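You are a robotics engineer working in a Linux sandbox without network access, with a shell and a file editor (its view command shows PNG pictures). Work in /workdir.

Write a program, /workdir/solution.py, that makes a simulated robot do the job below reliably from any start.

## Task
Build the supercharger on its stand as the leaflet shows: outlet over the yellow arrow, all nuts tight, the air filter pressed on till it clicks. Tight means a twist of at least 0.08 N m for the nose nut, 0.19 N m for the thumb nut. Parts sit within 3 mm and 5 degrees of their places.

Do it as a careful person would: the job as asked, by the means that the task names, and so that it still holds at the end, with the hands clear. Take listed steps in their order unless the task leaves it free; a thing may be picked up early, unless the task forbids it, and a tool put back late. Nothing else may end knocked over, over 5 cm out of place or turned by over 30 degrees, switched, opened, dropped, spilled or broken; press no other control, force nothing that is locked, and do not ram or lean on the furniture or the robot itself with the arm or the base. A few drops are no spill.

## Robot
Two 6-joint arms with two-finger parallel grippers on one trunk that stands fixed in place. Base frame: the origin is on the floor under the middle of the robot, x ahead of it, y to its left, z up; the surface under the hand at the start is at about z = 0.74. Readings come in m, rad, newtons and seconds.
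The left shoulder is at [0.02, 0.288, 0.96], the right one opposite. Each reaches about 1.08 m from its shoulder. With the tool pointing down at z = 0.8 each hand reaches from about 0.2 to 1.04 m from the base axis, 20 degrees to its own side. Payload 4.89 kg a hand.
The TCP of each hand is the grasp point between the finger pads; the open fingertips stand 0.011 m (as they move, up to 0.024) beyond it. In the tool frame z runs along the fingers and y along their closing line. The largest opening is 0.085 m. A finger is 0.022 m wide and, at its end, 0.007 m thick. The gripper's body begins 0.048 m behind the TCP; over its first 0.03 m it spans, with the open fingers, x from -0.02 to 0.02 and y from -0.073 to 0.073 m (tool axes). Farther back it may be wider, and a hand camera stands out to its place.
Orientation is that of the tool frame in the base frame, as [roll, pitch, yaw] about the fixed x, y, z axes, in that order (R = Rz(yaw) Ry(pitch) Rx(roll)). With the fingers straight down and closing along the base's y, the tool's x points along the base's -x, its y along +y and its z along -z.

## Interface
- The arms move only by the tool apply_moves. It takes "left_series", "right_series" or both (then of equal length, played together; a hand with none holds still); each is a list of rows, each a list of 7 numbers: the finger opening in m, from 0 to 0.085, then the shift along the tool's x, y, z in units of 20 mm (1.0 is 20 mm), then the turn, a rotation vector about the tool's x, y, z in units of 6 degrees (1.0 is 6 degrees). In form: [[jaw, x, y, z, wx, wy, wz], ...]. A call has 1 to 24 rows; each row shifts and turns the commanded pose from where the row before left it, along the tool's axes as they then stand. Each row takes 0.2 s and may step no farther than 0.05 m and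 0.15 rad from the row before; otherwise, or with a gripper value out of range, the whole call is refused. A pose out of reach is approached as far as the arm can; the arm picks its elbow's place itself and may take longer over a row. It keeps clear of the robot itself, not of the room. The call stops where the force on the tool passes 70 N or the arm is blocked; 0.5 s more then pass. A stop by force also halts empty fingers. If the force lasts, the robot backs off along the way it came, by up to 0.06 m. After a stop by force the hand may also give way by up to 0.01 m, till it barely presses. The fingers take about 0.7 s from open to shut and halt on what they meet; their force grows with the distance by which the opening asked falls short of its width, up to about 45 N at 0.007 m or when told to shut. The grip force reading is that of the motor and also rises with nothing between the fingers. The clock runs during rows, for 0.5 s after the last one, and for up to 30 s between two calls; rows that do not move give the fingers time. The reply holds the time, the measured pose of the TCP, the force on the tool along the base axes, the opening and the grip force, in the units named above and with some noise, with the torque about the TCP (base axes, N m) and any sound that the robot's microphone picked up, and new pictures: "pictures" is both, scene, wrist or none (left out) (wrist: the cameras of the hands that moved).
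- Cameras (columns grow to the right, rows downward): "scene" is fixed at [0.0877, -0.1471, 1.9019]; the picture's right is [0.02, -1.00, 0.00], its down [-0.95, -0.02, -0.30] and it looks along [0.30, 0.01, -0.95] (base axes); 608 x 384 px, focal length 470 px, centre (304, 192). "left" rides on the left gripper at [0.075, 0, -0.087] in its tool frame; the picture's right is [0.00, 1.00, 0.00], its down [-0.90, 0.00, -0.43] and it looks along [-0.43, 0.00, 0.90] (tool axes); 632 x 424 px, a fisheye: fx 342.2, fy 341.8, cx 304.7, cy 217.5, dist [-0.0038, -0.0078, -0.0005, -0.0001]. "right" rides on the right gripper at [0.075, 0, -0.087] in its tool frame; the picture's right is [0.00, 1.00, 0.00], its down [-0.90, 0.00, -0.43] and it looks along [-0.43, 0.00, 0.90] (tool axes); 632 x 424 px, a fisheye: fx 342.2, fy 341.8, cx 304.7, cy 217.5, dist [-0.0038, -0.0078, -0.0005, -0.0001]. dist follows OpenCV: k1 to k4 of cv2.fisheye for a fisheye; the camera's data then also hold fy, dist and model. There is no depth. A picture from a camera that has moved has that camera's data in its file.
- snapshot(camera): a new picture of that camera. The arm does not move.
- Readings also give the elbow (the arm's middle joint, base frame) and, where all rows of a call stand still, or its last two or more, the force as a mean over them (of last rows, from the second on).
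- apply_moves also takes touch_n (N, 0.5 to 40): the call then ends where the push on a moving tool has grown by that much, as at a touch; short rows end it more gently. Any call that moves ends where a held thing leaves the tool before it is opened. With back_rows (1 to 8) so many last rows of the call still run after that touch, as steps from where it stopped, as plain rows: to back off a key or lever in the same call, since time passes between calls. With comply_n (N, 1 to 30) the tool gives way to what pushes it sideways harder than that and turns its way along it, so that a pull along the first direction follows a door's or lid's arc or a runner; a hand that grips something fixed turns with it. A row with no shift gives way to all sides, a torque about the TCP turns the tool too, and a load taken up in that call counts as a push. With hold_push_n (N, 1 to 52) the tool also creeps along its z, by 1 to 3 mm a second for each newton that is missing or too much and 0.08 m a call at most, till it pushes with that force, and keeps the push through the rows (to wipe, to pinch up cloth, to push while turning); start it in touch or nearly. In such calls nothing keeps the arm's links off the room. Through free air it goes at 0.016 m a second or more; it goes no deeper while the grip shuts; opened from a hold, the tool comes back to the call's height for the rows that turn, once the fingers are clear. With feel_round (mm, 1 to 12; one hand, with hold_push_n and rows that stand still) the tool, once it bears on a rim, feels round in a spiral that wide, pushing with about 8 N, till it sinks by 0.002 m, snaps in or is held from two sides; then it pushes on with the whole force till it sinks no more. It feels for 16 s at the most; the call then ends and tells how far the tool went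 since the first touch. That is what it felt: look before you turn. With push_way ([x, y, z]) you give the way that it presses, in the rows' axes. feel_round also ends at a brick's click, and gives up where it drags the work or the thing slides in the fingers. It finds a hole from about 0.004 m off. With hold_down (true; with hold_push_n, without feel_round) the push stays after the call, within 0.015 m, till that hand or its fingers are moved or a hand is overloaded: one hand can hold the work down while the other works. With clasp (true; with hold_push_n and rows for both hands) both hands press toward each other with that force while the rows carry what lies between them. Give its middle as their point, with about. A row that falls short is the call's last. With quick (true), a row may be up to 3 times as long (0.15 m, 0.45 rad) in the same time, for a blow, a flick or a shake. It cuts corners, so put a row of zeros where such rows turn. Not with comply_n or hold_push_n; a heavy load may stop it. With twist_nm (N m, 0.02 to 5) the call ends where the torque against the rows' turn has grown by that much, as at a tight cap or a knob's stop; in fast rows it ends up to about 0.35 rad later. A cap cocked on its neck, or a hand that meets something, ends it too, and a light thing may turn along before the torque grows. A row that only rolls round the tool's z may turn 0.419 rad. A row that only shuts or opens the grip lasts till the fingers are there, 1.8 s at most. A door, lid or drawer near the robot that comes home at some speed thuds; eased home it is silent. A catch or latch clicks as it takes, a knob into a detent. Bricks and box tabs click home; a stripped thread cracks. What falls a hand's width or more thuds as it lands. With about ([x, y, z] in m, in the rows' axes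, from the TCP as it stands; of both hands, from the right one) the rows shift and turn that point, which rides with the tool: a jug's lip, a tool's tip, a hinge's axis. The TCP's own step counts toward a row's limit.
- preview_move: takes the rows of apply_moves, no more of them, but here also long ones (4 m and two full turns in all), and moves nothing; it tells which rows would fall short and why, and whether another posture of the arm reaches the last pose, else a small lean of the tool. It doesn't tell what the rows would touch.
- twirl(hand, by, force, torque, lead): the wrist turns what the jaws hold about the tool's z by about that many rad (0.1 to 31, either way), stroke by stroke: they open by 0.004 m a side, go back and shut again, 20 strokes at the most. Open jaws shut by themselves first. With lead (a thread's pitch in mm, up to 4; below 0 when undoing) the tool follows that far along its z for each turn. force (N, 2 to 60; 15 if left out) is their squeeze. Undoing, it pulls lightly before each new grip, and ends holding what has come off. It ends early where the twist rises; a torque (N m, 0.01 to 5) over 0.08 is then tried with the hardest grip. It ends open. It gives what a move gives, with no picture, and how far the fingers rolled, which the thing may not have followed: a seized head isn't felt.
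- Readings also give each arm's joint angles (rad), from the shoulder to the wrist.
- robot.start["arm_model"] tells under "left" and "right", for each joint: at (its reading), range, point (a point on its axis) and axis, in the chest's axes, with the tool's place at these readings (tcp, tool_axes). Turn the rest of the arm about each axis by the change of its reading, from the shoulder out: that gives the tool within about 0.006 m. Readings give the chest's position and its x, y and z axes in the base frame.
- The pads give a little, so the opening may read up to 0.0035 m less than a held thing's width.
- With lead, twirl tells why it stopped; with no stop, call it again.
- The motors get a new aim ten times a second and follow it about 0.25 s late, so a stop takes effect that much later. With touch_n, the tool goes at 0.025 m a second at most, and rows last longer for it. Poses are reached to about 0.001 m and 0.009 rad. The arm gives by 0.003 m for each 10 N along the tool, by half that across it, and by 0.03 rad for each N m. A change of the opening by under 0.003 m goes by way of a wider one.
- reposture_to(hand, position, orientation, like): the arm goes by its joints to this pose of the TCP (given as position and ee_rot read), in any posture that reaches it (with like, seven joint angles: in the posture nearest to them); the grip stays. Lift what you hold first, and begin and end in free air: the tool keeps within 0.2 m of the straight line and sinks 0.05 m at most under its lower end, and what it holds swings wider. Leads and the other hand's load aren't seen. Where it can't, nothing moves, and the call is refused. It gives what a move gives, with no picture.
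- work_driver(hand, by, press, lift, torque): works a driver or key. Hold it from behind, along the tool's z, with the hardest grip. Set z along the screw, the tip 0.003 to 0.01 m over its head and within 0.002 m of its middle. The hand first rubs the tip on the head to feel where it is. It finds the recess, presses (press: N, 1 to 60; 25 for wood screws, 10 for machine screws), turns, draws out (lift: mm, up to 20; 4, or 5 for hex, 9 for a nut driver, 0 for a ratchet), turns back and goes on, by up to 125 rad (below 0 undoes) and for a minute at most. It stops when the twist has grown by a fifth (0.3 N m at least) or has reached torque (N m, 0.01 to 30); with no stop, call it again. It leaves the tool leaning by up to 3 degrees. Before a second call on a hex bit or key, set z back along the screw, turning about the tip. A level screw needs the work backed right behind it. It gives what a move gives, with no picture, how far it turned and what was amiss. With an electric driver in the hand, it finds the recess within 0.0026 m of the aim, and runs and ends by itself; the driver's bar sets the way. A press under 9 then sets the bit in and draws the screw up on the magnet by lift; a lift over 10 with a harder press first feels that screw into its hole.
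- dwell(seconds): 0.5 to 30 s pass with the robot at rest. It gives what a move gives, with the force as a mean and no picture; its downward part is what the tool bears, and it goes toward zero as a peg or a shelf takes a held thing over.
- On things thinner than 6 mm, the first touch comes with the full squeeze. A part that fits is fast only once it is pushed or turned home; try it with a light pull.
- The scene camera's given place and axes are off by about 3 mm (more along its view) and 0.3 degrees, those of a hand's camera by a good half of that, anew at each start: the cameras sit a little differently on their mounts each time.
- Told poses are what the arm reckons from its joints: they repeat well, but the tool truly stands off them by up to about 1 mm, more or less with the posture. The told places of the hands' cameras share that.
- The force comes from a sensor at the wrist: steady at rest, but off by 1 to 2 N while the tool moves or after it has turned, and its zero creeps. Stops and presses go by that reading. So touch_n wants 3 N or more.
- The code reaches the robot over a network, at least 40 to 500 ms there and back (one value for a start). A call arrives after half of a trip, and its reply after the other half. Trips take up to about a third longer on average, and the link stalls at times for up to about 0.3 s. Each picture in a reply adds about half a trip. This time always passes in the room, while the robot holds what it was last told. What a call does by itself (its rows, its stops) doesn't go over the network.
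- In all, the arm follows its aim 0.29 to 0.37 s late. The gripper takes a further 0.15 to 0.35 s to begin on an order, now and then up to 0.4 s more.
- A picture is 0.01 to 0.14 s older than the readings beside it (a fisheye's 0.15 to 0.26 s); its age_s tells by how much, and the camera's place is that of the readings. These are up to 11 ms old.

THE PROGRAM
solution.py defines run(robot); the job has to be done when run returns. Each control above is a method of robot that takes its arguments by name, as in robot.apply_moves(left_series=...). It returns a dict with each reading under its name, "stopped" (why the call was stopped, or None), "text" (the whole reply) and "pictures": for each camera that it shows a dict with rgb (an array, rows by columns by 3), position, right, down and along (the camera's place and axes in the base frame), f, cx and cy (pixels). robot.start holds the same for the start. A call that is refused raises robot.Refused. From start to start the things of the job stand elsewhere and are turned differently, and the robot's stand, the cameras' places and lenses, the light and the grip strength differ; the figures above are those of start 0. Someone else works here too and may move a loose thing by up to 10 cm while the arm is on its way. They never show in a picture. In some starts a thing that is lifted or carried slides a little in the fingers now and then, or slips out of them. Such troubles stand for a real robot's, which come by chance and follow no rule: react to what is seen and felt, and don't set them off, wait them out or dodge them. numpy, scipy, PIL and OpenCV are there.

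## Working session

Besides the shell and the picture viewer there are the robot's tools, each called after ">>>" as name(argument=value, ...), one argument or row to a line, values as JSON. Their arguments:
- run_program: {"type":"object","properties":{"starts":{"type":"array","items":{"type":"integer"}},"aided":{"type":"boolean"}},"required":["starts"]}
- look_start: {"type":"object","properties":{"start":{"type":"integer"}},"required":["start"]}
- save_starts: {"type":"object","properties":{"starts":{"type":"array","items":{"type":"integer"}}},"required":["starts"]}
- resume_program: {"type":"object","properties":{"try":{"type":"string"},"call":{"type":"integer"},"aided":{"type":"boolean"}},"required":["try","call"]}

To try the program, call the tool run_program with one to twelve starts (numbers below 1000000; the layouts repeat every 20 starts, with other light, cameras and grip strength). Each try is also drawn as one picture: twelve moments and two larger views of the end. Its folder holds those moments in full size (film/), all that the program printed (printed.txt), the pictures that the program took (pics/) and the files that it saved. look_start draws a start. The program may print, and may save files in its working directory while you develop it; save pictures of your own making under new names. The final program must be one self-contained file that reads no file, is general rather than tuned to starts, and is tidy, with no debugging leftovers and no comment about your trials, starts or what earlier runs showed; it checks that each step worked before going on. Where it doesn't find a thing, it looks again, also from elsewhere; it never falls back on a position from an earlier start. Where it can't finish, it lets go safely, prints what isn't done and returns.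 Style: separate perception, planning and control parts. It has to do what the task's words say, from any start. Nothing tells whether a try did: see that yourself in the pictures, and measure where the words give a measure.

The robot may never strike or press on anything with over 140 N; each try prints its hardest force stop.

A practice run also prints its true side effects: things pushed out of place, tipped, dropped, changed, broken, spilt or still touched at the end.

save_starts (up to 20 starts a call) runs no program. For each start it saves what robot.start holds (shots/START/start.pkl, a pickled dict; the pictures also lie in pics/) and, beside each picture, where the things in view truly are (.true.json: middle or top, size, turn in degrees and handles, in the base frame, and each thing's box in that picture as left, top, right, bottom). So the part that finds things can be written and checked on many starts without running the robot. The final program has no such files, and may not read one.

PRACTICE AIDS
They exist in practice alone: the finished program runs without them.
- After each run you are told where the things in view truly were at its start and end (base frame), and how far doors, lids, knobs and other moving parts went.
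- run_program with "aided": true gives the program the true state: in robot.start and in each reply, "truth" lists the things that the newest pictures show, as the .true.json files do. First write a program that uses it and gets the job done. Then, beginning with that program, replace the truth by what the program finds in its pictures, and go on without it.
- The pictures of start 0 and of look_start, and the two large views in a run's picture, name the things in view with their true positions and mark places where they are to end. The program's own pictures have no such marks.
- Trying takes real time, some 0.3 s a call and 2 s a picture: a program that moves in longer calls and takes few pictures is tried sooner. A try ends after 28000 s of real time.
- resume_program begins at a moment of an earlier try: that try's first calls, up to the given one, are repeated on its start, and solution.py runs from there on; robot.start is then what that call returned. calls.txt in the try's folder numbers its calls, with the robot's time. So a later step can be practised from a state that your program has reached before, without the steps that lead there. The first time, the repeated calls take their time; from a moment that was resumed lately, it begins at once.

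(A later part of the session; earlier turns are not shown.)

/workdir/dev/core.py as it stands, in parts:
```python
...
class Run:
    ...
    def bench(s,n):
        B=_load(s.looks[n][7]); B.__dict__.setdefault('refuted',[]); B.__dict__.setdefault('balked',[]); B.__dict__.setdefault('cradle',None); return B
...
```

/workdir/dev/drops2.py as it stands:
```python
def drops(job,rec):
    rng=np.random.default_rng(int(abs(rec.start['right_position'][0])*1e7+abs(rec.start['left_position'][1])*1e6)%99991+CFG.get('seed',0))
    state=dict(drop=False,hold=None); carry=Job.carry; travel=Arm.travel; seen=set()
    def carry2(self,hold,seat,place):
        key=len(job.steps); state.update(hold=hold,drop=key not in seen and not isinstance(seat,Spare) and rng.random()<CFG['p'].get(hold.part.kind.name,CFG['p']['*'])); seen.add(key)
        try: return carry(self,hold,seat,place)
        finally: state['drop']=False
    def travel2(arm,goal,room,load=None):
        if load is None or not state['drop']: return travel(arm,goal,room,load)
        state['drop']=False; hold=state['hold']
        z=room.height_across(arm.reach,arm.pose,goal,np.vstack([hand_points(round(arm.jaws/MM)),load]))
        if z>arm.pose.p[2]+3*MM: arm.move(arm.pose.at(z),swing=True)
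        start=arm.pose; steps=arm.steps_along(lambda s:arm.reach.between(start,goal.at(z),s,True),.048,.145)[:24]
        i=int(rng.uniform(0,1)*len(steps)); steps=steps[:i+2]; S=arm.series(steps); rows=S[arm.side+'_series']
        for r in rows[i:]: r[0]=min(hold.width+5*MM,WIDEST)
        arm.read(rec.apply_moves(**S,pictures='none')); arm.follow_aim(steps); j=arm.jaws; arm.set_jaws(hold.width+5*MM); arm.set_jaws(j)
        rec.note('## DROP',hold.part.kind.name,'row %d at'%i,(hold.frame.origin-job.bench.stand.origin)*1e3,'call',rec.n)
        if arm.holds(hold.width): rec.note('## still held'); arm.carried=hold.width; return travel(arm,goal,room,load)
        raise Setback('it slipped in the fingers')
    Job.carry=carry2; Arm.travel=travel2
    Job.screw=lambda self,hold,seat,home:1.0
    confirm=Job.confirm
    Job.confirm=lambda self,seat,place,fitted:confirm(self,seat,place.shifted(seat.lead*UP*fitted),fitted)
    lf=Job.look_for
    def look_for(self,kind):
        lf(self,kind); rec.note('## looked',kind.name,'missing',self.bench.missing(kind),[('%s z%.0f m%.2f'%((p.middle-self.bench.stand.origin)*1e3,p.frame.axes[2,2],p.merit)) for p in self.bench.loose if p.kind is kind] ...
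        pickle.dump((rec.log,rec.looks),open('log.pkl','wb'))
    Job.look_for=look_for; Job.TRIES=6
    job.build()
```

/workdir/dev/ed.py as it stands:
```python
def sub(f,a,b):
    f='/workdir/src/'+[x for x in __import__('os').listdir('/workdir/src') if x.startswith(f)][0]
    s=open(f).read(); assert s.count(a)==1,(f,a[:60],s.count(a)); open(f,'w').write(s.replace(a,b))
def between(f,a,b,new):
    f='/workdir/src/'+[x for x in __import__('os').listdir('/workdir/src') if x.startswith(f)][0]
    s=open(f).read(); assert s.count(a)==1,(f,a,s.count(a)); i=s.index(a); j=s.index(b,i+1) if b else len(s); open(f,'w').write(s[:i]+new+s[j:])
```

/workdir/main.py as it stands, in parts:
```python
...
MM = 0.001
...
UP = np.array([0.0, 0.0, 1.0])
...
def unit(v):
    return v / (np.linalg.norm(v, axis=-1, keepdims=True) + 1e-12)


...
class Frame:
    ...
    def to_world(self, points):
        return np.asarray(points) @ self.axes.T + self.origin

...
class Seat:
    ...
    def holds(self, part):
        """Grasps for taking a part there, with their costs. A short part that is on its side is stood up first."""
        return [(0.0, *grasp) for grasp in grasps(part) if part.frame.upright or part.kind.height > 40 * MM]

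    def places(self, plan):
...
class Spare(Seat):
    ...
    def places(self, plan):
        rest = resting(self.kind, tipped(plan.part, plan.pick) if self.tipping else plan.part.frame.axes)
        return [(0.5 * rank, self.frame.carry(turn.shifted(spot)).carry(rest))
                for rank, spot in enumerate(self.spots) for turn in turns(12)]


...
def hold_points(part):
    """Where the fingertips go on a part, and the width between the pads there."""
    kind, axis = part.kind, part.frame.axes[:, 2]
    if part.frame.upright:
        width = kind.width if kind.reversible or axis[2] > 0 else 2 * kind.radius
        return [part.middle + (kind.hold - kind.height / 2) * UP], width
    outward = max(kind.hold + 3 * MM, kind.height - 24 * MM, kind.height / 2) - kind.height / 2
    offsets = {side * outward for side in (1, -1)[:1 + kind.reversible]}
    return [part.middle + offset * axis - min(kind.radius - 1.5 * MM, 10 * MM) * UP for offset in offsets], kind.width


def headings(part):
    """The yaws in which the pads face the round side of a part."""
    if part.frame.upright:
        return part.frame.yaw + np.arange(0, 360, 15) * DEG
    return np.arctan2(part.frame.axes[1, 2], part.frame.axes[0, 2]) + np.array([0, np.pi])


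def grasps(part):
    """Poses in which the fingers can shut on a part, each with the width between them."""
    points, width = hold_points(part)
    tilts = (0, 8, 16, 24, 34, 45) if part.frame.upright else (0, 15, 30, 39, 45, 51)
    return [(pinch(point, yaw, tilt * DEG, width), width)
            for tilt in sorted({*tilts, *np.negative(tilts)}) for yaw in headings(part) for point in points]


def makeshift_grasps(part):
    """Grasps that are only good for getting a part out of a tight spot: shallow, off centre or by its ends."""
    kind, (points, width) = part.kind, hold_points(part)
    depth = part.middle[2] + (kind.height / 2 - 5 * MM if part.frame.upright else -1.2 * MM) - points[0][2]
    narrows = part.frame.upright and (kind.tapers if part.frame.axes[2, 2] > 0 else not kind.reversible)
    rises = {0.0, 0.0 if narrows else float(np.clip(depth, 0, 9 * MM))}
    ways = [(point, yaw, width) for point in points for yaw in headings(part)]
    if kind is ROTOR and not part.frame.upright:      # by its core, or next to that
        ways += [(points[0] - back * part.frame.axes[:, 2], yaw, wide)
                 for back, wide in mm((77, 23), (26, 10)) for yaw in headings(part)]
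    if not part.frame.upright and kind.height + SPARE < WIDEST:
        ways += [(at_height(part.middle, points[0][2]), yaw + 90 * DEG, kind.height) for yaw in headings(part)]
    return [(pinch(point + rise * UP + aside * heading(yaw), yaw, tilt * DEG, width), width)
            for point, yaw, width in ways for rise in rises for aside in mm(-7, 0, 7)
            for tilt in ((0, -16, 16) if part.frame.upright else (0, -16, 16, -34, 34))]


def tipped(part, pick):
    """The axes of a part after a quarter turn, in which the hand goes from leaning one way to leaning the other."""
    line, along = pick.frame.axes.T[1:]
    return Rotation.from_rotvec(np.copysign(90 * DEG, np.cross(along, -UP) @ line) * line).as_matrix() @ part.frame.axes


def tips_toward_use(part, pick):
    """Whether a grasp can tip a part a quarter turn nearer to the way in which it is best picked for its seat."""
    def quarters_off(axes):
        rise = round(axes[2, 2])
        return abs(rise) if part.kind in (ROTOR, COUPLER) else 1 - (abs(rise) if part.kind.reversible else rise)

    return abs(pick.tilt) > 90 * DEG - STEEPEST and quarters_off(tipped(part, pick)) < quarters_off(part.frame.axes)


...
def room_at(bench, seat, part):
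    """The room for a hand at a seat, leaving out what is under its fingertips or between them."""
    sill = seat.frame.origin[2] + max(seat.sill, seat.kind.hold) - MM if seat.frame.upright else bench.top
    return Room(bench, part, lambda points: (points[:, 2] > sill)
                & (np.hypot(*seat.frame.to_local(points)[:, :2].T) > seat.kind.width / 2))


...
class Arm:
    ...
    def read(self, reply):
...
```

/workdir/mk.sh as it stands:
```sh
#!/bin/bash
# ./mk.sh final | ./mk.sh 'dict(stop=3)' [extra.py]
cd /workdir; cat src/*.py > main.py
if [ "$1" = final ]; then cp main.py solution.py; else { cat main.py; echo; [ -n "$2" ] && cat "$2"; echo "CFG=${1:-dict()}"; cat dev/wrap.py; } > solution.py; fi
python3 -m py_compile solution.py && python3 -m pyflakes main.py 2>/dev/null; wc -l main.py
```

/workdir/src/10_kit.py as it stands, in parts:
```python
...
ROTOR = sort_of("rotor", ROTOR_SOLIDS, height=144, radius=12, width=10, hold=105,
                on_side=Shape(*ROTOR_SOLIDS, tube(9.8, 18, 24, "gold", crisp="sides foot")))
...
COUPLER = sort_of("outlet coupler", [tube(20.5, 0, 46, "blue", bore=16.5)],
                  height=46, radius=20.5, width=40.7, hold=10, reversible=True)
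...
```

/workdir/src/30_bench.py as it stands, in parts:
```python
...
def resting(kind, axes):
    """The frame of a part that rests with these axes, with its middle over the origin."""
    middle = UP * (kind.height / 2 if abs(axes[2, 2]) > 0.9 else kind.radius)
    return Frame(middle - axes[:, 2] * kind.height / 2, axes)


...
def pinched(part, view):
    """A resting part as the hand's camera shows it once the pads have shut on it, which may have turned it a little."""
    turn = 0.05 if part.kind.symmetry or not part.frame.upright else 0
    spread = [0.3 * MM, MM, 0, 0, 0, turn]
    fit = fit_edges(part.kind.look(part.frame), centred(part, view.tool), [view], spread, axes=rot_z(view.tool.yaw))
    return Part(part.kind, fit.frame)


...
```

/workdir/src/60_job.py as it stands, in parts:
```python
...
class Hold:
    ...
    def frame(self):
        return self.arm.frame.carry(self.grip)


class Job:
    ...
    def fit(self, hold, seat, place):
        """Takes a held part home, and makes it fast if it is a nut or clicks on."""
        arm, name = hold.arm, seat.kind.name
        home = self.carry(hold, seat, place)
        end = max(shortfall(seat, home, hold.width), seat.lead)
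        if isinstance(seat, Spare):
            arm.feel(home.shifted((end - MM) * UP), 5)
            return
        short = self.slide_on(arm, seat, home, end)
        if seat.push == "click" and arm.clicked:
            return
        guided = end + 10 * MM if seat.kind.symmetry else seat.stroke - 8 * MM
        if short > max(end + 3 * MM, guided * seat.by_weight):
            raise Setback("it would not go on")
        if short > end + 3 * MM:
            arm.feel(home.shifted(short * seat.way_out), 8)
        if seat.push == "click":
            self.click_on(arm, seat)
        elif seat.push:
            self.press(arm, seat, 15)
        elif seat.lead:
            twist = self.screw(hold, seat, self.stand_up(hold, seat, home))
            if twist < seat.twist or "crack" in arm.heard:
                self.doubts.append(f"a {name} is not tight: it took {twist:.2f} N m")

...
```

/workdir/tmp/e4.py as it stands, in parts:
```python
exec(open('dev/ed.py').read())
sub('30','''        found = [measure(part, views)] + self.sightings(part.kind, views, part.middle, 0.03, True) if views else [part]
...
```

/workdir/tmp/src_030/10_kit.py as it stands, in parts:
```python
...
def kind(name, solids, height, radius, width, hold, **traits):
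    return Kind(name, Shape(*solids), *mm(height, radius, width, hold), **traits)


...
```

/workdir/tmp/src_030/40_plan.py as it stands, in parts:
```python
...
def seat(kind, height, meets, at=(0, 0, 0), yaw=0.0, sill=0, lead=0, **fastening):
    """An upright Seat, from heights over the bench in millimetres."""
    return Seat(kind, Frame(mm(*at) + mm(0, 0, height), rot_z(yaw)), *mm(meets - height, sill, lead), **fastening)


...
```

View /workdir/tmp/a.png

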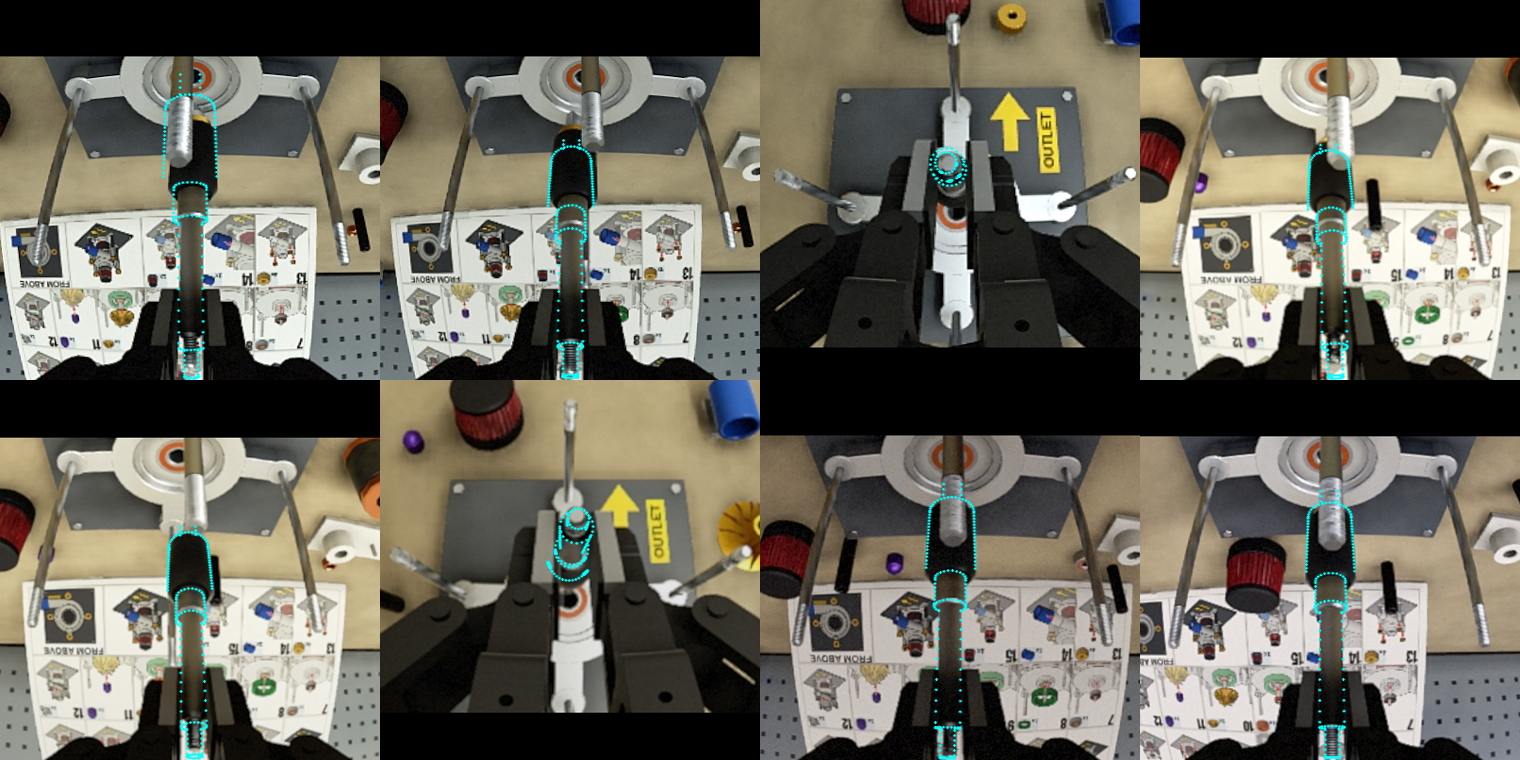

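```bash
cd /workdir && python3 - <<'EOF'
exec(open('dev/ed.py').read())
sub('40','''    outward = max(kind.hold + 3 * MM, kind.height - 24 * MM, kind.height / 2) - kind.height / 2
    offsets = {side * outward for side in (1, -1)[:1 + kind.reversible]}
''','''    if kind is ROTOR:      # by its core, or its weight would turn it between the pads
        return [part.frame.to_world(mm(0, 0, 47)) - 10 * MM * UP], 23 * MM
    offsets = {side * max(kind.hold + 3 * MM - kind.height / 2, 0) for side in (1, -1)[:1 + kind.reversible]}
''')
sub('40','''    if kind is ROTOR and not part.frame.upright:      # by its core, or next to that
        ways += [(points[0] - back * part.frame.axes[:, 2], yaw, wide)
                 for back, wide in mm((77, 23), (26, 10)) for yaw in headings(part)]
''','''    if kind is ROTOR and not part.frame.upright:
        ways += [(points[0] + way * part.frame.axes[:, 2], yaw, kind.width)
                 for way in mm(47, 70) for yaw in headings(part)]
''')
sub('40','''        """Grasps for taking a part there, with their costs. A short part that is on its side is stood up first."""
        return [(0.0, *grasp) for grasp in grasps(part) if part.frame.upright or part.kind.height > 40 * MM]
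''','''        """Grasps for taking a part there, with their costs. A short or long part that lies is stood up first."""
        return [(0.0, *grasp) for grasp in grasps(part) if part.frame.upright or 0.04 < part.kind.height < 0.1]
''')
sub('40','''abs(rise) if part.kind in (ROTOR, COUPLER) else''','''abs(rise) if part.kind is COUPLER else''')
sub('40','''    sill = seat.frame.origin[2] + max(seat.sill, seat.kind.hold) - MM if seat.frame.upright else bench.top
''','''    raised = seat.frame.upright and not isinstance(seat, Spare)
    sill = seat.frame.origin[2] + max(seat.sill, seat.kind.hold) - MM if raised else bench.top
''')
sub('60','''        if short > max(end + 3 * MM, guided * seat.by_weight):
''','''        if short > max(end + 3 * MM, guided * (seat.by_weight and seat.kind is not ROTOR)):
''')
sub('30','''    turn = 0.05 if part.kind.symmetry or not part.frame.upright else 0
''','''    turn = 0.05 if part.kind.symmetry or not (part.frame.upright or part.kind is ROTOR) else 0
''')
EOF
python3 tmp/m5.py
```

```text
036_start83 0 4  DIRECT None | tip1 None | tip0 None 3s
036_start83 1 71  DIRECT None | tip1 None | tip0 None 3s
036_start83 2 28  DIRECT None | tip1 None | tip0 5.9 r tilt 0>-0 w23 DIRECT None | tip1 2.6 r tilt 39>-51 w23 DIRECT 0.6 r tilt 0>-3 w10 2s
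036_start83 3 10  DIRECT None | tip1 None | tip0 8.0 r tilt 16>16 w23 DIRECT None | tip1 2.6 r tilt -39>51 w23 DIRECT 0.5 r tilt 0>3 w10 3s
036_start83 4 19  DIRECT None | tip1 6.3 l tilt 39>-51 w23 DIRECT 1.3 l tilt 0>0 w10 1s
036_start83 5 73  DIRECT None | tip1 None | tip0 3.4 l tilt 15>15 w23 DIRECT None | tip1 3.9 l tilt 39>-51 w23 DIRECT 1.4 l tilt 0>-0 w10 1s
036_start99 0 55  DIRECT None | tip1 None | tip0 5.9 l tilt 16>16 w23 DIRECT None | tip1 3.1 r tilt 39>-51 w23 DIRECT 1.1 r tilt 0>-3 w10 2s
036_start99 1 83  DIRECT None | tip1 None | tip0 8.8 r tilt -16>-16 w23 DIRECT None | tip1 3.1 r tilt 39>-51 w23 DIRECT 1.1 r tilt 0>-3 w10 2s
036_start99 2 15  DIRECT None | tip1 None | tip0 9.4 l tilt 0>0 w23 DIRECT None | tip1 2.7 l tilt -39>51 w23 DIRECT 1.1 r tilt 0>3 w10 2s
036_start99 3 44  DIRECT None | tip1 None | tip0 7.5 l tilt 34>34 w10 DIRECT None | tip1 3.1 r tilt 39>-51 w23 DIRECT 1.2 r tilt 0>-3 w10 2s
036_start99 4 14  DIRECT None | tip1 None | tip0 4.7 l tilt 16>16 w23 DIRECT None | tip1 3.2 r tilt -39>51 w23 DIRECT 1.0 r tilt 0>0 w10 1s
036_start99 5 75  DIRECT None | tip1 None | tip0 3.5 l tilt 15>15 w23 DIRECT None | tip1 3.3 r tilt 39>-51 w23 DIRECT 1.0 r tilt 0>-0 w10 0s
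036_start86 0 22  DIRECT None | tip1 None | tip0 6.4 r tilt 0>-0 w23 DIRECT None | tip1 3.8 l tilt 39>-51 w23 DIRECT 1.6 l tilt 0>-3 w10 3s
036_start86 1 33  DIRECT None | tip1 None | tip0 6.1 r tilt 0>0 w23 DIRECT None | tip1 3.8 l tilt -39>51 w23 DIRECT 1.5 l tilt 0>3 w10 3s
036_start86 2 53  DIRECT None | tip1 None | tip0 5.2 r tilt 0>-0 w23 DIRECT None | tip1 3.8 l tilt 39>-51 w23 DIRECT 1.6 l tilt 0>-3 w10 2s
036_start86 3 13  DIRECT None | tip1 None | tip0 7.7 r tilt 0>-0 w23 DIRECT None | tip1 3.9 l tilt -39>51 w23 DIRECT 1.5 l tilt 0>3 w10 4s
036_start86 4 40  DIRECT None | tip1 None | tip0 1.9 l tilt 0>-0 w23 DIRECT None | tip1 3.9 l tilt -39>51 w23 DIRECT 1.5 l tilt 0>0 w10 1s
036_start86 5 80  DIRECT None | tip1 8.1 r tilt -39>51 w23 DIRECT 1.5 l tilt 0>0 w10 0s
```

```bash
cd /workdir && python3 - <<'EOF'
exec(open('dev/ed.py').read())
sub('40','''        rest = resting(self.kind, tipped(plan.part, plan.pick) if self.tipping else plan.part.frame.axes)
''','''        rest = resting(self.kind, levelled(tipped(plan.part, plan.pick) if self.tipping else plan.part.frame.axes))
''')
sub('40','''def tips_toward_use(part, pick):
''','''def levelled(axes):
    """The nearest axes with which a part stands or lies true."""
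    axis = axes[:, 2]
    true = axis * (UP if abs(axis[2]) > 0.7 else 1 - UP)
    return Rotation.align_vectors([unit(true)], [axis])[0].as_matrix() @ axes


def tips_toward_use(part, pick):
''')
s=open('dev/drops2.py').read()
s=s.replace("CFG['p']['*'])); seen.add(key)","CFG['p']['*'])); isinstance(seat,Spare) or seen.add(key)").replace("; Job.TRIES=6","")
open('dev/drops2.py','w').write(s)
EOF
python3 tmp/m5.py | cut -c1-200 | head -8; ./mk.sh 'dict(before=drops,p={"*":1},stop=1)' dev/drops2.py
```

```text
036_start83 0 4  DIRECT None | tip1 None | tip0 None 2s
036_start83 1 71  DIRECT None | tip1 None | tip0 None 3s
036_start83 2 28  DIRECT None | tip1 None | tip0 5.9 r tilt 0>-3 w23 DIRECT None | tip1 2.6 r tilt 39>-51 w23 DIRECT 0.6 r tilt 0>0 w10 2s
036_start83 3 10  DIRECT None | tip1 None | tip0 8.0 r tilt 16>19 w23 DIRECT None | tip1 2.6 r tilt -39>51 w23 DIRECT 0.5 r tilt 0>-0 w10 3s
036_start83 4 19  DIRECT None | tip1 6.3 l tilt 39>-51 w23 DIRECT 1.3 l tilt 0>0 w10 0s
036_start83 5 73  DIRECT None | tip1 None | tip0 3.4 l tilt 15>15 w23 DIRECT None | tip1 3.9 l tilt 39>-51 w23 DIRECT 1.4 l tilt 0>-0 w10 1s
036_start99 0 55  DIRECT None | tip1 None | tip0 6.2 r tilt 0>-3 w23 DIRECT None | tip1 3.1 r tilt 39>-51 w23 DIRECT 1.0 r tilt 0>-0 w10 1s
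036_start99 1 83  DIRECT None | tip1 None | tip0 8.8 r tilt -16>-19 w23 DIRECT None | tip1 3.1 r tilt 39>-51 w23 DIRECT 1.0 r tilt 0>-0 w10 2s
2178 main.py
```

>>> run_program(
  starts=[1,4,7,10,13,16],
  aided=true,
)

```text
start 1: the program ran to its end; ended at 581 s after 337 calls; force stops 0; side effects: none; picture: runs/039_start1/film.png
truly, at the start (base frame, m): rotor middle [0.775, 0.115, 0.822], turned -90.0 degrees; stator middle [0.675, 0.079, 0.765], turned 13.0 degrees; cooling jacket middle [0.484, 0.242, 0.769], turned -103.0 degrees; long spacer middle [0.84, 0.302, 0.767], turned -176.0 degrees; long spacer middle [0.514, 0.337, 0.767], turned -57.0 degrees; long spacer middle [0.556, -0.122, 0.767], turned 26.0 degrees; long spacer middle [0.748, -0.082, 0.777], turned -62.0 degrees; back plate middle [0.66, 0.267, 0.749], turned -59.0 degrees; sealed bearing middle [0.872, 0.229, 0.746], turned -23.0 degrees; seal ring middle [0.481, 0.129, 0.748], turned -70.0 degrees; shaft collar middle [0.54, -0.04, 0.745], turned 140.0 degrees; compressor wheel middle [0.486, 0.04, 0.753], turned -96.0 degrees; volute middle [0.698, -0.379, 0.775], turned -92.0 degrees; outlet coupler middle [0.54, -0.21, 0.763], turned 90.0 degrees; nose nut middle [0.553, 0.029, 0.75], turned 19.0 degrees; thumb nut middle [0.502, -0.354, 0.748], turned -2.0 degrees
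truly, at the end (base frame, m): rotor middle [0.69, -0.05, 0.814], turned -93.0 degrees; stator middle [0.675, 0.079, 0.765], turned 13.0 degrees; cooling jacket middle [0.484, 0.242, 0.769], turned -103.0 degrees; long spacer middle [0.84, 0.302, 0.767], turned -176.0 degrees; long spacer middle [0.514, 0.337, 0.767], turned -57.0 degrees; long spacer middle [0.556, -0.122, 0.767], turned 26.0 degrees; long spacer middle [0.58, 0.119, 0.767], turned -90.0 degrees; back plate middle [0.66, 0.267, 0.749], turned -59.0 degrees; sealed bearing middle [0.872, 0.229, 0.746], turned -23.0 degrees; seal ring middle [0.481, 0.129, 0.748], turned -70.0 degrees; shaft collar middle [0.54, -0.04, 0.745], turned 140.0 degrees; compressor wheel middle [0.486, 0.04, 0.753], turned -96.0 degrees; volute middle [0.698, -0.379, 0.775], turned -92.0 degrees; outlet coupler middle [0.54, -0.21, 0.763], turned 90.0 degrees; nose nut middle [0.553, 0.029, 0.75], turned 19.0 degrees; thumb nut middle [0.502, -0.354, 0.748], turned -2.0 degrees
121 rotor: it fell off
131 rotor: it is no longer where it was
244 rotor: it would not go on

start 4: the program ran to its end; ended at 419 s after 236 calls; force stops 0; side effects: none; picture: runs/039_start4/film.png
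truly, at the start (base frame, m): rotor middle [0.675, 0.115, 0.822], turned -90.0 degrees; stator middle [0.525, 0.074, 0.765], turned -42.0 degrees; cooling jacket middle [0.407, 0.134, 0.769], turned -169.0 degrees; long spacer middle [0.792, 0.157, 0.767], turned -52.0 degrees; long spacer middle [0.786, 0.234, 0.767], turned -179.0 degrees; long spacer middle [0.776, 0.311, 0.767], turned -141.0 degrees; long spacer middle [0.651, 0.323, 0.767], turned 109.0 degrees; back plate middle [0.501, 0.284, 0.749], turned -106.0 degrees; sealed bearing middle [0.358, 0.274, 0.746], turned 114.0 degrees; seal ring middle [0.371, 0.028, 0.748], turned -92.0 degrees; shaft collar middle [0.843, 0.174, 0.745], turned 76.0 degrees; compressor wheel middle [0.405, -0.085, 0.753], turned -34.0 degrees; volute middle [0.632, -0.389, 0.775], turned -155.0 degrees; outlet coupler middle [0.44, -0.21, 0.763], turned 90.0 degrees; nose nut middle [0.48, -0.312, 0.75], turned 126.0 degrees; thumb nut middle [0.428, -0.305, 0.748], turned -116.0 degrees
truly, at the end (base frame, m): rotor middle [0.59, -0.05, 0.814], turned 86.0 degrees; stator middle [0.525, 0.074, 0.765], turned -42.0 degrees; cooling jacket middle [0.407, 0.134, 0.769], turned -169.0 degrees; long spacer middle [0.792, 0.157, 0.767], turned -52.0 degrees; long spacer middle [0.786, 0.234, 0.767], turned -179.0 degrees; long spacer middle [0.776, 0.311, 0.767], turned -141.0 degrees; long spacer middle [0.651, 0.323, 0.767], turned 109.0 degrees; back plate middle [0.501, 0.284, 0.749], turned -106.0 degrees; sealed bearing middle [0.358, 0.274, 0.746], turned 114.0 degrees; seal ring middle [0.371, 0.028, 0.748], turned -92.0 degrees; shaft collar middle [0.843, 0.174, 0.745], turned 76.0 degrees; compressor wheel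 middle [0.405, -0.085, 0.753], turned -34.0 degrees; volute middle [0.632, -0.389, 0.775], turned -155.0 degrees; outlet coupler middle [0.44, -0.21, 0.763], turned 90.0 degrees; nose nut middle [0.48, -0.312, 0.75], turned 126.0 degrees; thumb nut middle [0.428, -0.305, 0.748], turned -116.0 degrees
87 rotor: it fell off
200 rotor: it would not go on

start 7: the program ran to its end; ended at 833 s after 380 calls; force stops 0; side effects: none; picture: runs/039_start7/film.png
truly, at the start (base frame, m): rotor middle [0.675, 0.115, 0.822], turned -90.0 degrees; stator middle [0.571, 0.097, 0.765], turned -88.0 degrees; cooling jacket middle [0.475, 0.087, 0.769], turned -77.0 degrees; long spacer middle [0.766, 0.347, 0.767], turned 63.0 degrees; long spacer middle [0.721, -0.043, 0.767], turned 119.0 degrees; long spacer middle [0.741, -0.002, 0.767], turned 62.0 degrees; long spacer middle [0.696, 0.224, 0.775], turned 87.0 degrees; back plate middle [0.54, 0.283, 0.749], turned -55.0 degrees; sealed bearing middle [0.376, 0.318, 0.746], turned 34.0 degrees; seal ring middle [0.411, -0.004, 0.748], turned 158.0 degrees; shaft collar middle [0.725, 0.133, 0.745], turned 104.0 degrees; compressor wheel middle [0.44, -0.098, 0.753], turned -11.0 degrees; volute middle [0.642, -0.376, 0.775], turned -12.0 degrees; outlet coupler middle [0.44, -0.21, 0.763], turned 90.0 degrees; nose nut middle [0.725, -0.182, 0.75], turned -62.0 degrees; thumb nut middle [0.491, -0.413, 0.748], turned -6.0 degrees
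truly, at the end (base frame, m): rotor middle [0.585, -0.066, 0.773], turned -16.0 degrees; stator middle [0.571, 0.097, 0.765], turned -88.0 degrees; cooling jacket middle [0.475, 0.087, 0.769], turned -77.0 degrees; long spacer middle [0.766, 0.347, 0.767], turned 63.0 degrees; long spacer middle [0.721, -0.043, 0.767], turned 119.0 degrees; long spacer middle [0.741, -0.002, 0.767], turned 62.0 degrees; long spacer middle [0.696, 0.224, 0.775], turned 87.0 degrees; back plate middle [0.54, 0.283, 0.749], turned -55.0 degrees; sealed bearing middle [0.376, 0.318, 0.746], turned 34.0 degrees; seal ring middle [0.411, -0.004, 0.748], turned 158.0 degrees; shaft collar middle [0.725, 0.133, 0.745], turned 104.0 degrees; compressor wheel middle [0.44, -0.098, 0.753], turned -11.0 degrees; volute middle [0.642, -0.376, 0.775], turned -12.0 degrees; outlet coupler middle [0.44, -0.21, 0.763], turned 90.0 degrees; nose nut middle [0.725, -0.182, 0.75], turned -62.0 degrees; thumb nut middle [0.491, -0.413, 0.748], turned -6.0 degrees
95 rotor: it fell off
97 rotor: it offers no hold
135 rotor: it offers no hold
163 rotor: it offers no hold
197 rotor: it offers no hold
232 rotor: it offers no hold
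270 rotor: it offers no hold
305 rotor: it offers no hold
344 rotor: it offers no hold
376 rotor: it is no longer where it was
378 Stopped: the rotor could not be fitted. Not done: rotor, stator, cooling jacket, spacer, spacer, spacer, spacer, back plate, bearing, seal ring, shaft collar, compressor wheel, nose nut, volute, thumb nut, thumb nut, thumb nut, thumb nut, outlet coupler, air filter.

start 10: the program ran to its end; ended at 701 s after 384 calls; force stops 0; side effects: none; picture: runs/039_start10/film.png
truly, at the start (base frame, m): rotor middle [0.725, 0.215, 0.822], turned -90.0 degrees; stator middle [0.644, 0.173, 0.765], turned 140.0 degrees; cooling jacket middle [0.554, 0.239, 0.769], turned -113.0 degrees; long spacer middle [0.493, 0.06, 0.767], turned 179.0 degrees; long spacer middle [0.784, 0.019, 0.767], turned -23.0 degrees; long spacer middle [0.661, 0.001, 0.777], turned -155.0 degrees; long spacer middle [0.697, 0.009, 0.777], turned -178.0 degrees; back plate middle [0.611, 0.482, 0.749], turned -85.0 degrees; sealed bearing middle [0.642, 0.274, 0.746], turned 147.0 degrees; seal ring middle [0.474, 0.123, 0.748], turned 150.0 degrees; shaft collar middle [0.568, 0.307, 0.745], turned -100.0 degrees; compressor wheel middle [0.452, -0.021, 0.753], turned -73.0 degrees; volute middle [0.677, -0.275, 0.775], turned -58.0 degrees; outlet coupler middle [0.49, -0.11, 0.763], turned 90.0 degrees; nose nut middle [0.441, 0.044, 0.75], turned 60.0 degrees; thumb nut middle [0.571, -0.097, 0.748], turned 20.0 degrees
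truly, at the end (base frame, m): rotor middle [0.729, -0.143, 0.752], turned -38.0 degrees; stator middle [0.644, 0.173, 0.765], turned 140.0 degrees; cooling jacket middle [0.554, 0.239, 0.769], turned -113.0 degrees; long spacer middle [0.493, 0.06, 0.767], turned 179.0 degrees; long spacer middle [0.784, 0.019, 0.767], turned -23.0 degrees; long spacer middle [0.83, 0.32, 0.767], turned 160.0 degrees; long spacer middle [0.53, -0.22, 0.767], turned 92.0 degrees; back plate middle [0.611, 0.482, 0.749], turned -85.0 degrees; sealed bearing middle [0.642, 0.274, 0.746], turned 147.0 degrees; seal ring middle [0.474, 0.123, 0.748], turned 150.0 degrees; shaft collar middle [0.568, 0.307, 0.745], turned -100.0 degrees; compressor wheel middle [0.452, -0.021, 0.753], turned -73.0 degrees; volute middle [0.677, -0.275, 0.775], turned -58.0 degrees; outlet coupler middle [0.49, -0.11, 0.763], turned 90.0 degrees; nose nut middle [0.441, 0.044, 0.75], turned 60.0 degrees; thumb nut middle [0.571, -0.097, 0.748], turned 20.0 degrees
106 rotor: it slipped in the fingers
134 rotor: it is not to be seen
162 rotor: it is not to be seen
190 rotor: it is not to be seen
223 rotor: it is not to be seen
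251 rotor: it is not to be seen
279 rotor: it offers no hold
307 rotor: it is not to be seen
349 rotor: it slipped in the fingers
382 Stopped: the rotor could not be fitted. Not done: rotor, stator, cooling jacket, spacer, spacer, spacer, spacer, back plate, bearing, seal ring, shaft collar, compressor wheel, nose nut, volute, thumb nut, thumb nut, thumb nut, thumb nut, outlet coupler, air filter.

start 13: the program ran to its end; ended at 451 s after 259 calls; force stops 0; side effects: none; picture: runs/039_start13/film.png
truly, at the start (base frame, m): rotor middle [0.625, 0.215, 0.822], turned -90.0 degrees; stator middle [0.42, 0.098, 0.765], turned 125.0 degrees; cooling jacket middle [0.43, 0.204, 0.769], turned -86.0 degrees; long spacer middle [0.661, 0.286, 0.767], turned -149.0 degrees; long spacer middle [0.649, -0.046, 0.767], turned 34.0 degrees; long spacer middle [0.688, 0.228, 0.767], turned 1.0 degrees; long spacer middle [0.496, -0.069, 0.767], turned -92.0 degrees; back plate middle [0.481, 0.37, 0.749], turned -40.0 degrees; sealed bearing middle [0.67, 0.186, 0.746], turned 63.0 degrees; seal ring middle [0.334, 0.129, 0.748], turned -17.0 degrees; shaft collar middle [0.318, 0.328, 0.745], turned -93.0 degrees; compressor wheel middle [0.512, -0.131, 0.753], turned 75.0 degrees; volute middle [0.594, -0.296, 0.775], turned 168.0 degrees; outlet coupler middle [0.39, -0.11, 0.763], turned 90.0 degrees; nose nut middle [0.681, -0.008, 0.75], turned -137.0 degrees; thumb nut middle [0.365, -0.291, 0.748], turned 72.0 degrees
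truly, at the end (base frame, m): rotor middle [0.465, 0.307, 0.753], turned -136.0 degrees; stator middle [0.42, 0.098, 0.765], turned 125.0 degrees; cooling jacket middle [0.43, 0.204, 0.769], turned -86.0 degrees; long spacer middle [0.661, 0.286, 0.767], turned -149.0 degrees; long spacer middle [0.649, -0.046, 0.767], turned 34.0 degrees; long spacer middle [0.688, 0.228, 0.767], turned 1.0 degrees; long spacer middle [0.496, -0.069, 0.767], turned -92.0 degrees; back plate middle [0.481, 0.371, 0.749], turned -40.0 degrees; sealed bearing middle [0.67, 0.186, 0.746], turned 63.0 degrees; seal ring middle [0.334, 0.129, 0.748], turned -17.0 degrees; shaft collar middle [0.318, 0.328, 0.745], turned -93.0 degrees; compressor wheel middle [0.512, -0.131, 0.753], turned 75.0 degrees; volute middle [0.594, -0.296, 0.775], turned 168.0 degrees; outlet coupler middle [0.39, -0.11, 0.763], turned 90.0 degrees; nose nut middle [0.681, -0.008, 0.75], turned -137.0 degrees; thumb nut middle [0.365, -0.291, 0.748], turned 72.0 degrees
53 rotor: it slipped in the fingers
141 rotor: the right hand did not get through
160 rotor: the right hand did not get through
179 rotor: the right hand did not get through
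198 rotor: the right hand did not get through
217 rotor: the right hand did not get through
236 rotor: the right hand did not get through
255 rotor: the right hand did not get through
257 Stopped: the rotor could not be fitted. Not done: rotor, stator, cooling jacket, spacer, spacer, spacer, spacer, back plate, bearing, seal ring, shaft collar, compressor wheel, nose nut, volute, thumb nut, thumb nut, thumb nut, thumb nut, outlet coupler, air filter.

start 16: the program ran to its end; ended at 595 s after 392 calls; force stops 0; side effects: none; picture: runs/039_start16/film.png
truly, at the start (base frame, m): rotor middle [0.575, 0.065, 0.822], turned -90.0 degrees; stator middle [0.652, 0.286, 0.765], turned -137.0 degrees; cooling jacket middle [0.302, 0.035, 0.769], turned -98.0 degrees; long spacer middle [0.513, 0.053, 0.767], turned -137.0 degrees; long spacer middle [0.318, 0.142, 0.767], turned 99.0 degrees; long spacer middle [0.629, 0.219, 0.746], turned 99.0 degrees; long spacer middle [0.646, -0.038, 0.767], turned -114.0 degrees; back plate middle [0.43, 0.352, 0.749], turned 166.0 degrees; sealed bearing middle [0.45, 0.072, 0.746], turned 8.0 degrees; seal ring middle [0.311, -0.079, 0.748], turned 80.0 degrees; shaft collar middle [0.387, 0.142, 0.745], turned -114.0 degrees; compressor wheel middle [0.41, -0.243, 0.753], turned -176.0 degrees; volute middle [0.539, -0.382, 0.775], turned -91.0 degrees; outlet coupler middle [0.34, -0.26, 0.763], turned 90.0 degrees; nose nut middle [0.374, -0.153, 0.75], turned 164.0 degrees; thumb nut middle [0.299, -0.369, 0.748], turned 4.0 degrees
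truly, at the end (base frame, m): rotor middle [0.46, 0.196, 0.752], turned 74.0 degrees; stator middle [0.652, 0.286, 0.765], turned -137.0 degrees; cooling jacket middle [0.302, 0.035, 0.769], turned -98.0 degrees; long spacer middle [0.513, 0.053, 0.767], turned -137.0 degrees; long spacer middle [0.308, 0.112, 0.746], turned 162.0 degrees; long spacer middle [0.629, 0.219, 0.746], turned 99.0 degrees; long spacer middle [0.646, -0.038, 0.767], turned -114.0 degrees; back plate middle [0.43, 0.352, 0.749], turned 166.0 degrees; sealed bearing middle [0.45, 0.072, 0.746], turned 8.0 degrees; seal ring middle [0.311, -0.079, 0.748], turned 80.0 degrees; shaft collar middle [0.387, 0.142, 0.745], turned -114.0 degrees; compressor wheel middle [0.41, -0.243, 0.753], turned -176.0 degrees; volute middle [0.539, -0.382, 0.775], turned -91.0 degrees; outlet coupler middle [0.34, -0.26, 0.763], turned 90.0 degrees; nose nut middle [0.374, -0.153, 0.75], turned 164.0 degrees; thumb nut middle [0.299, -0.369, 0.748], turned 4.0 degrees
89 rotor: it fell off
117 rotor: it is not to be seen
313 rotor: it slipped in the fingers
390 Stopped: the rotor could not be fitted. Not done: rotor, stator, cooling jacket, spacer, spacer, spacer, spacer, back plate, bearing, seal ring, shaft collar, compressor wheel, nose nut, volute, thumb nut, thumb nut, thumb nut, thumb nut, outlet coupler, air filter.
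```

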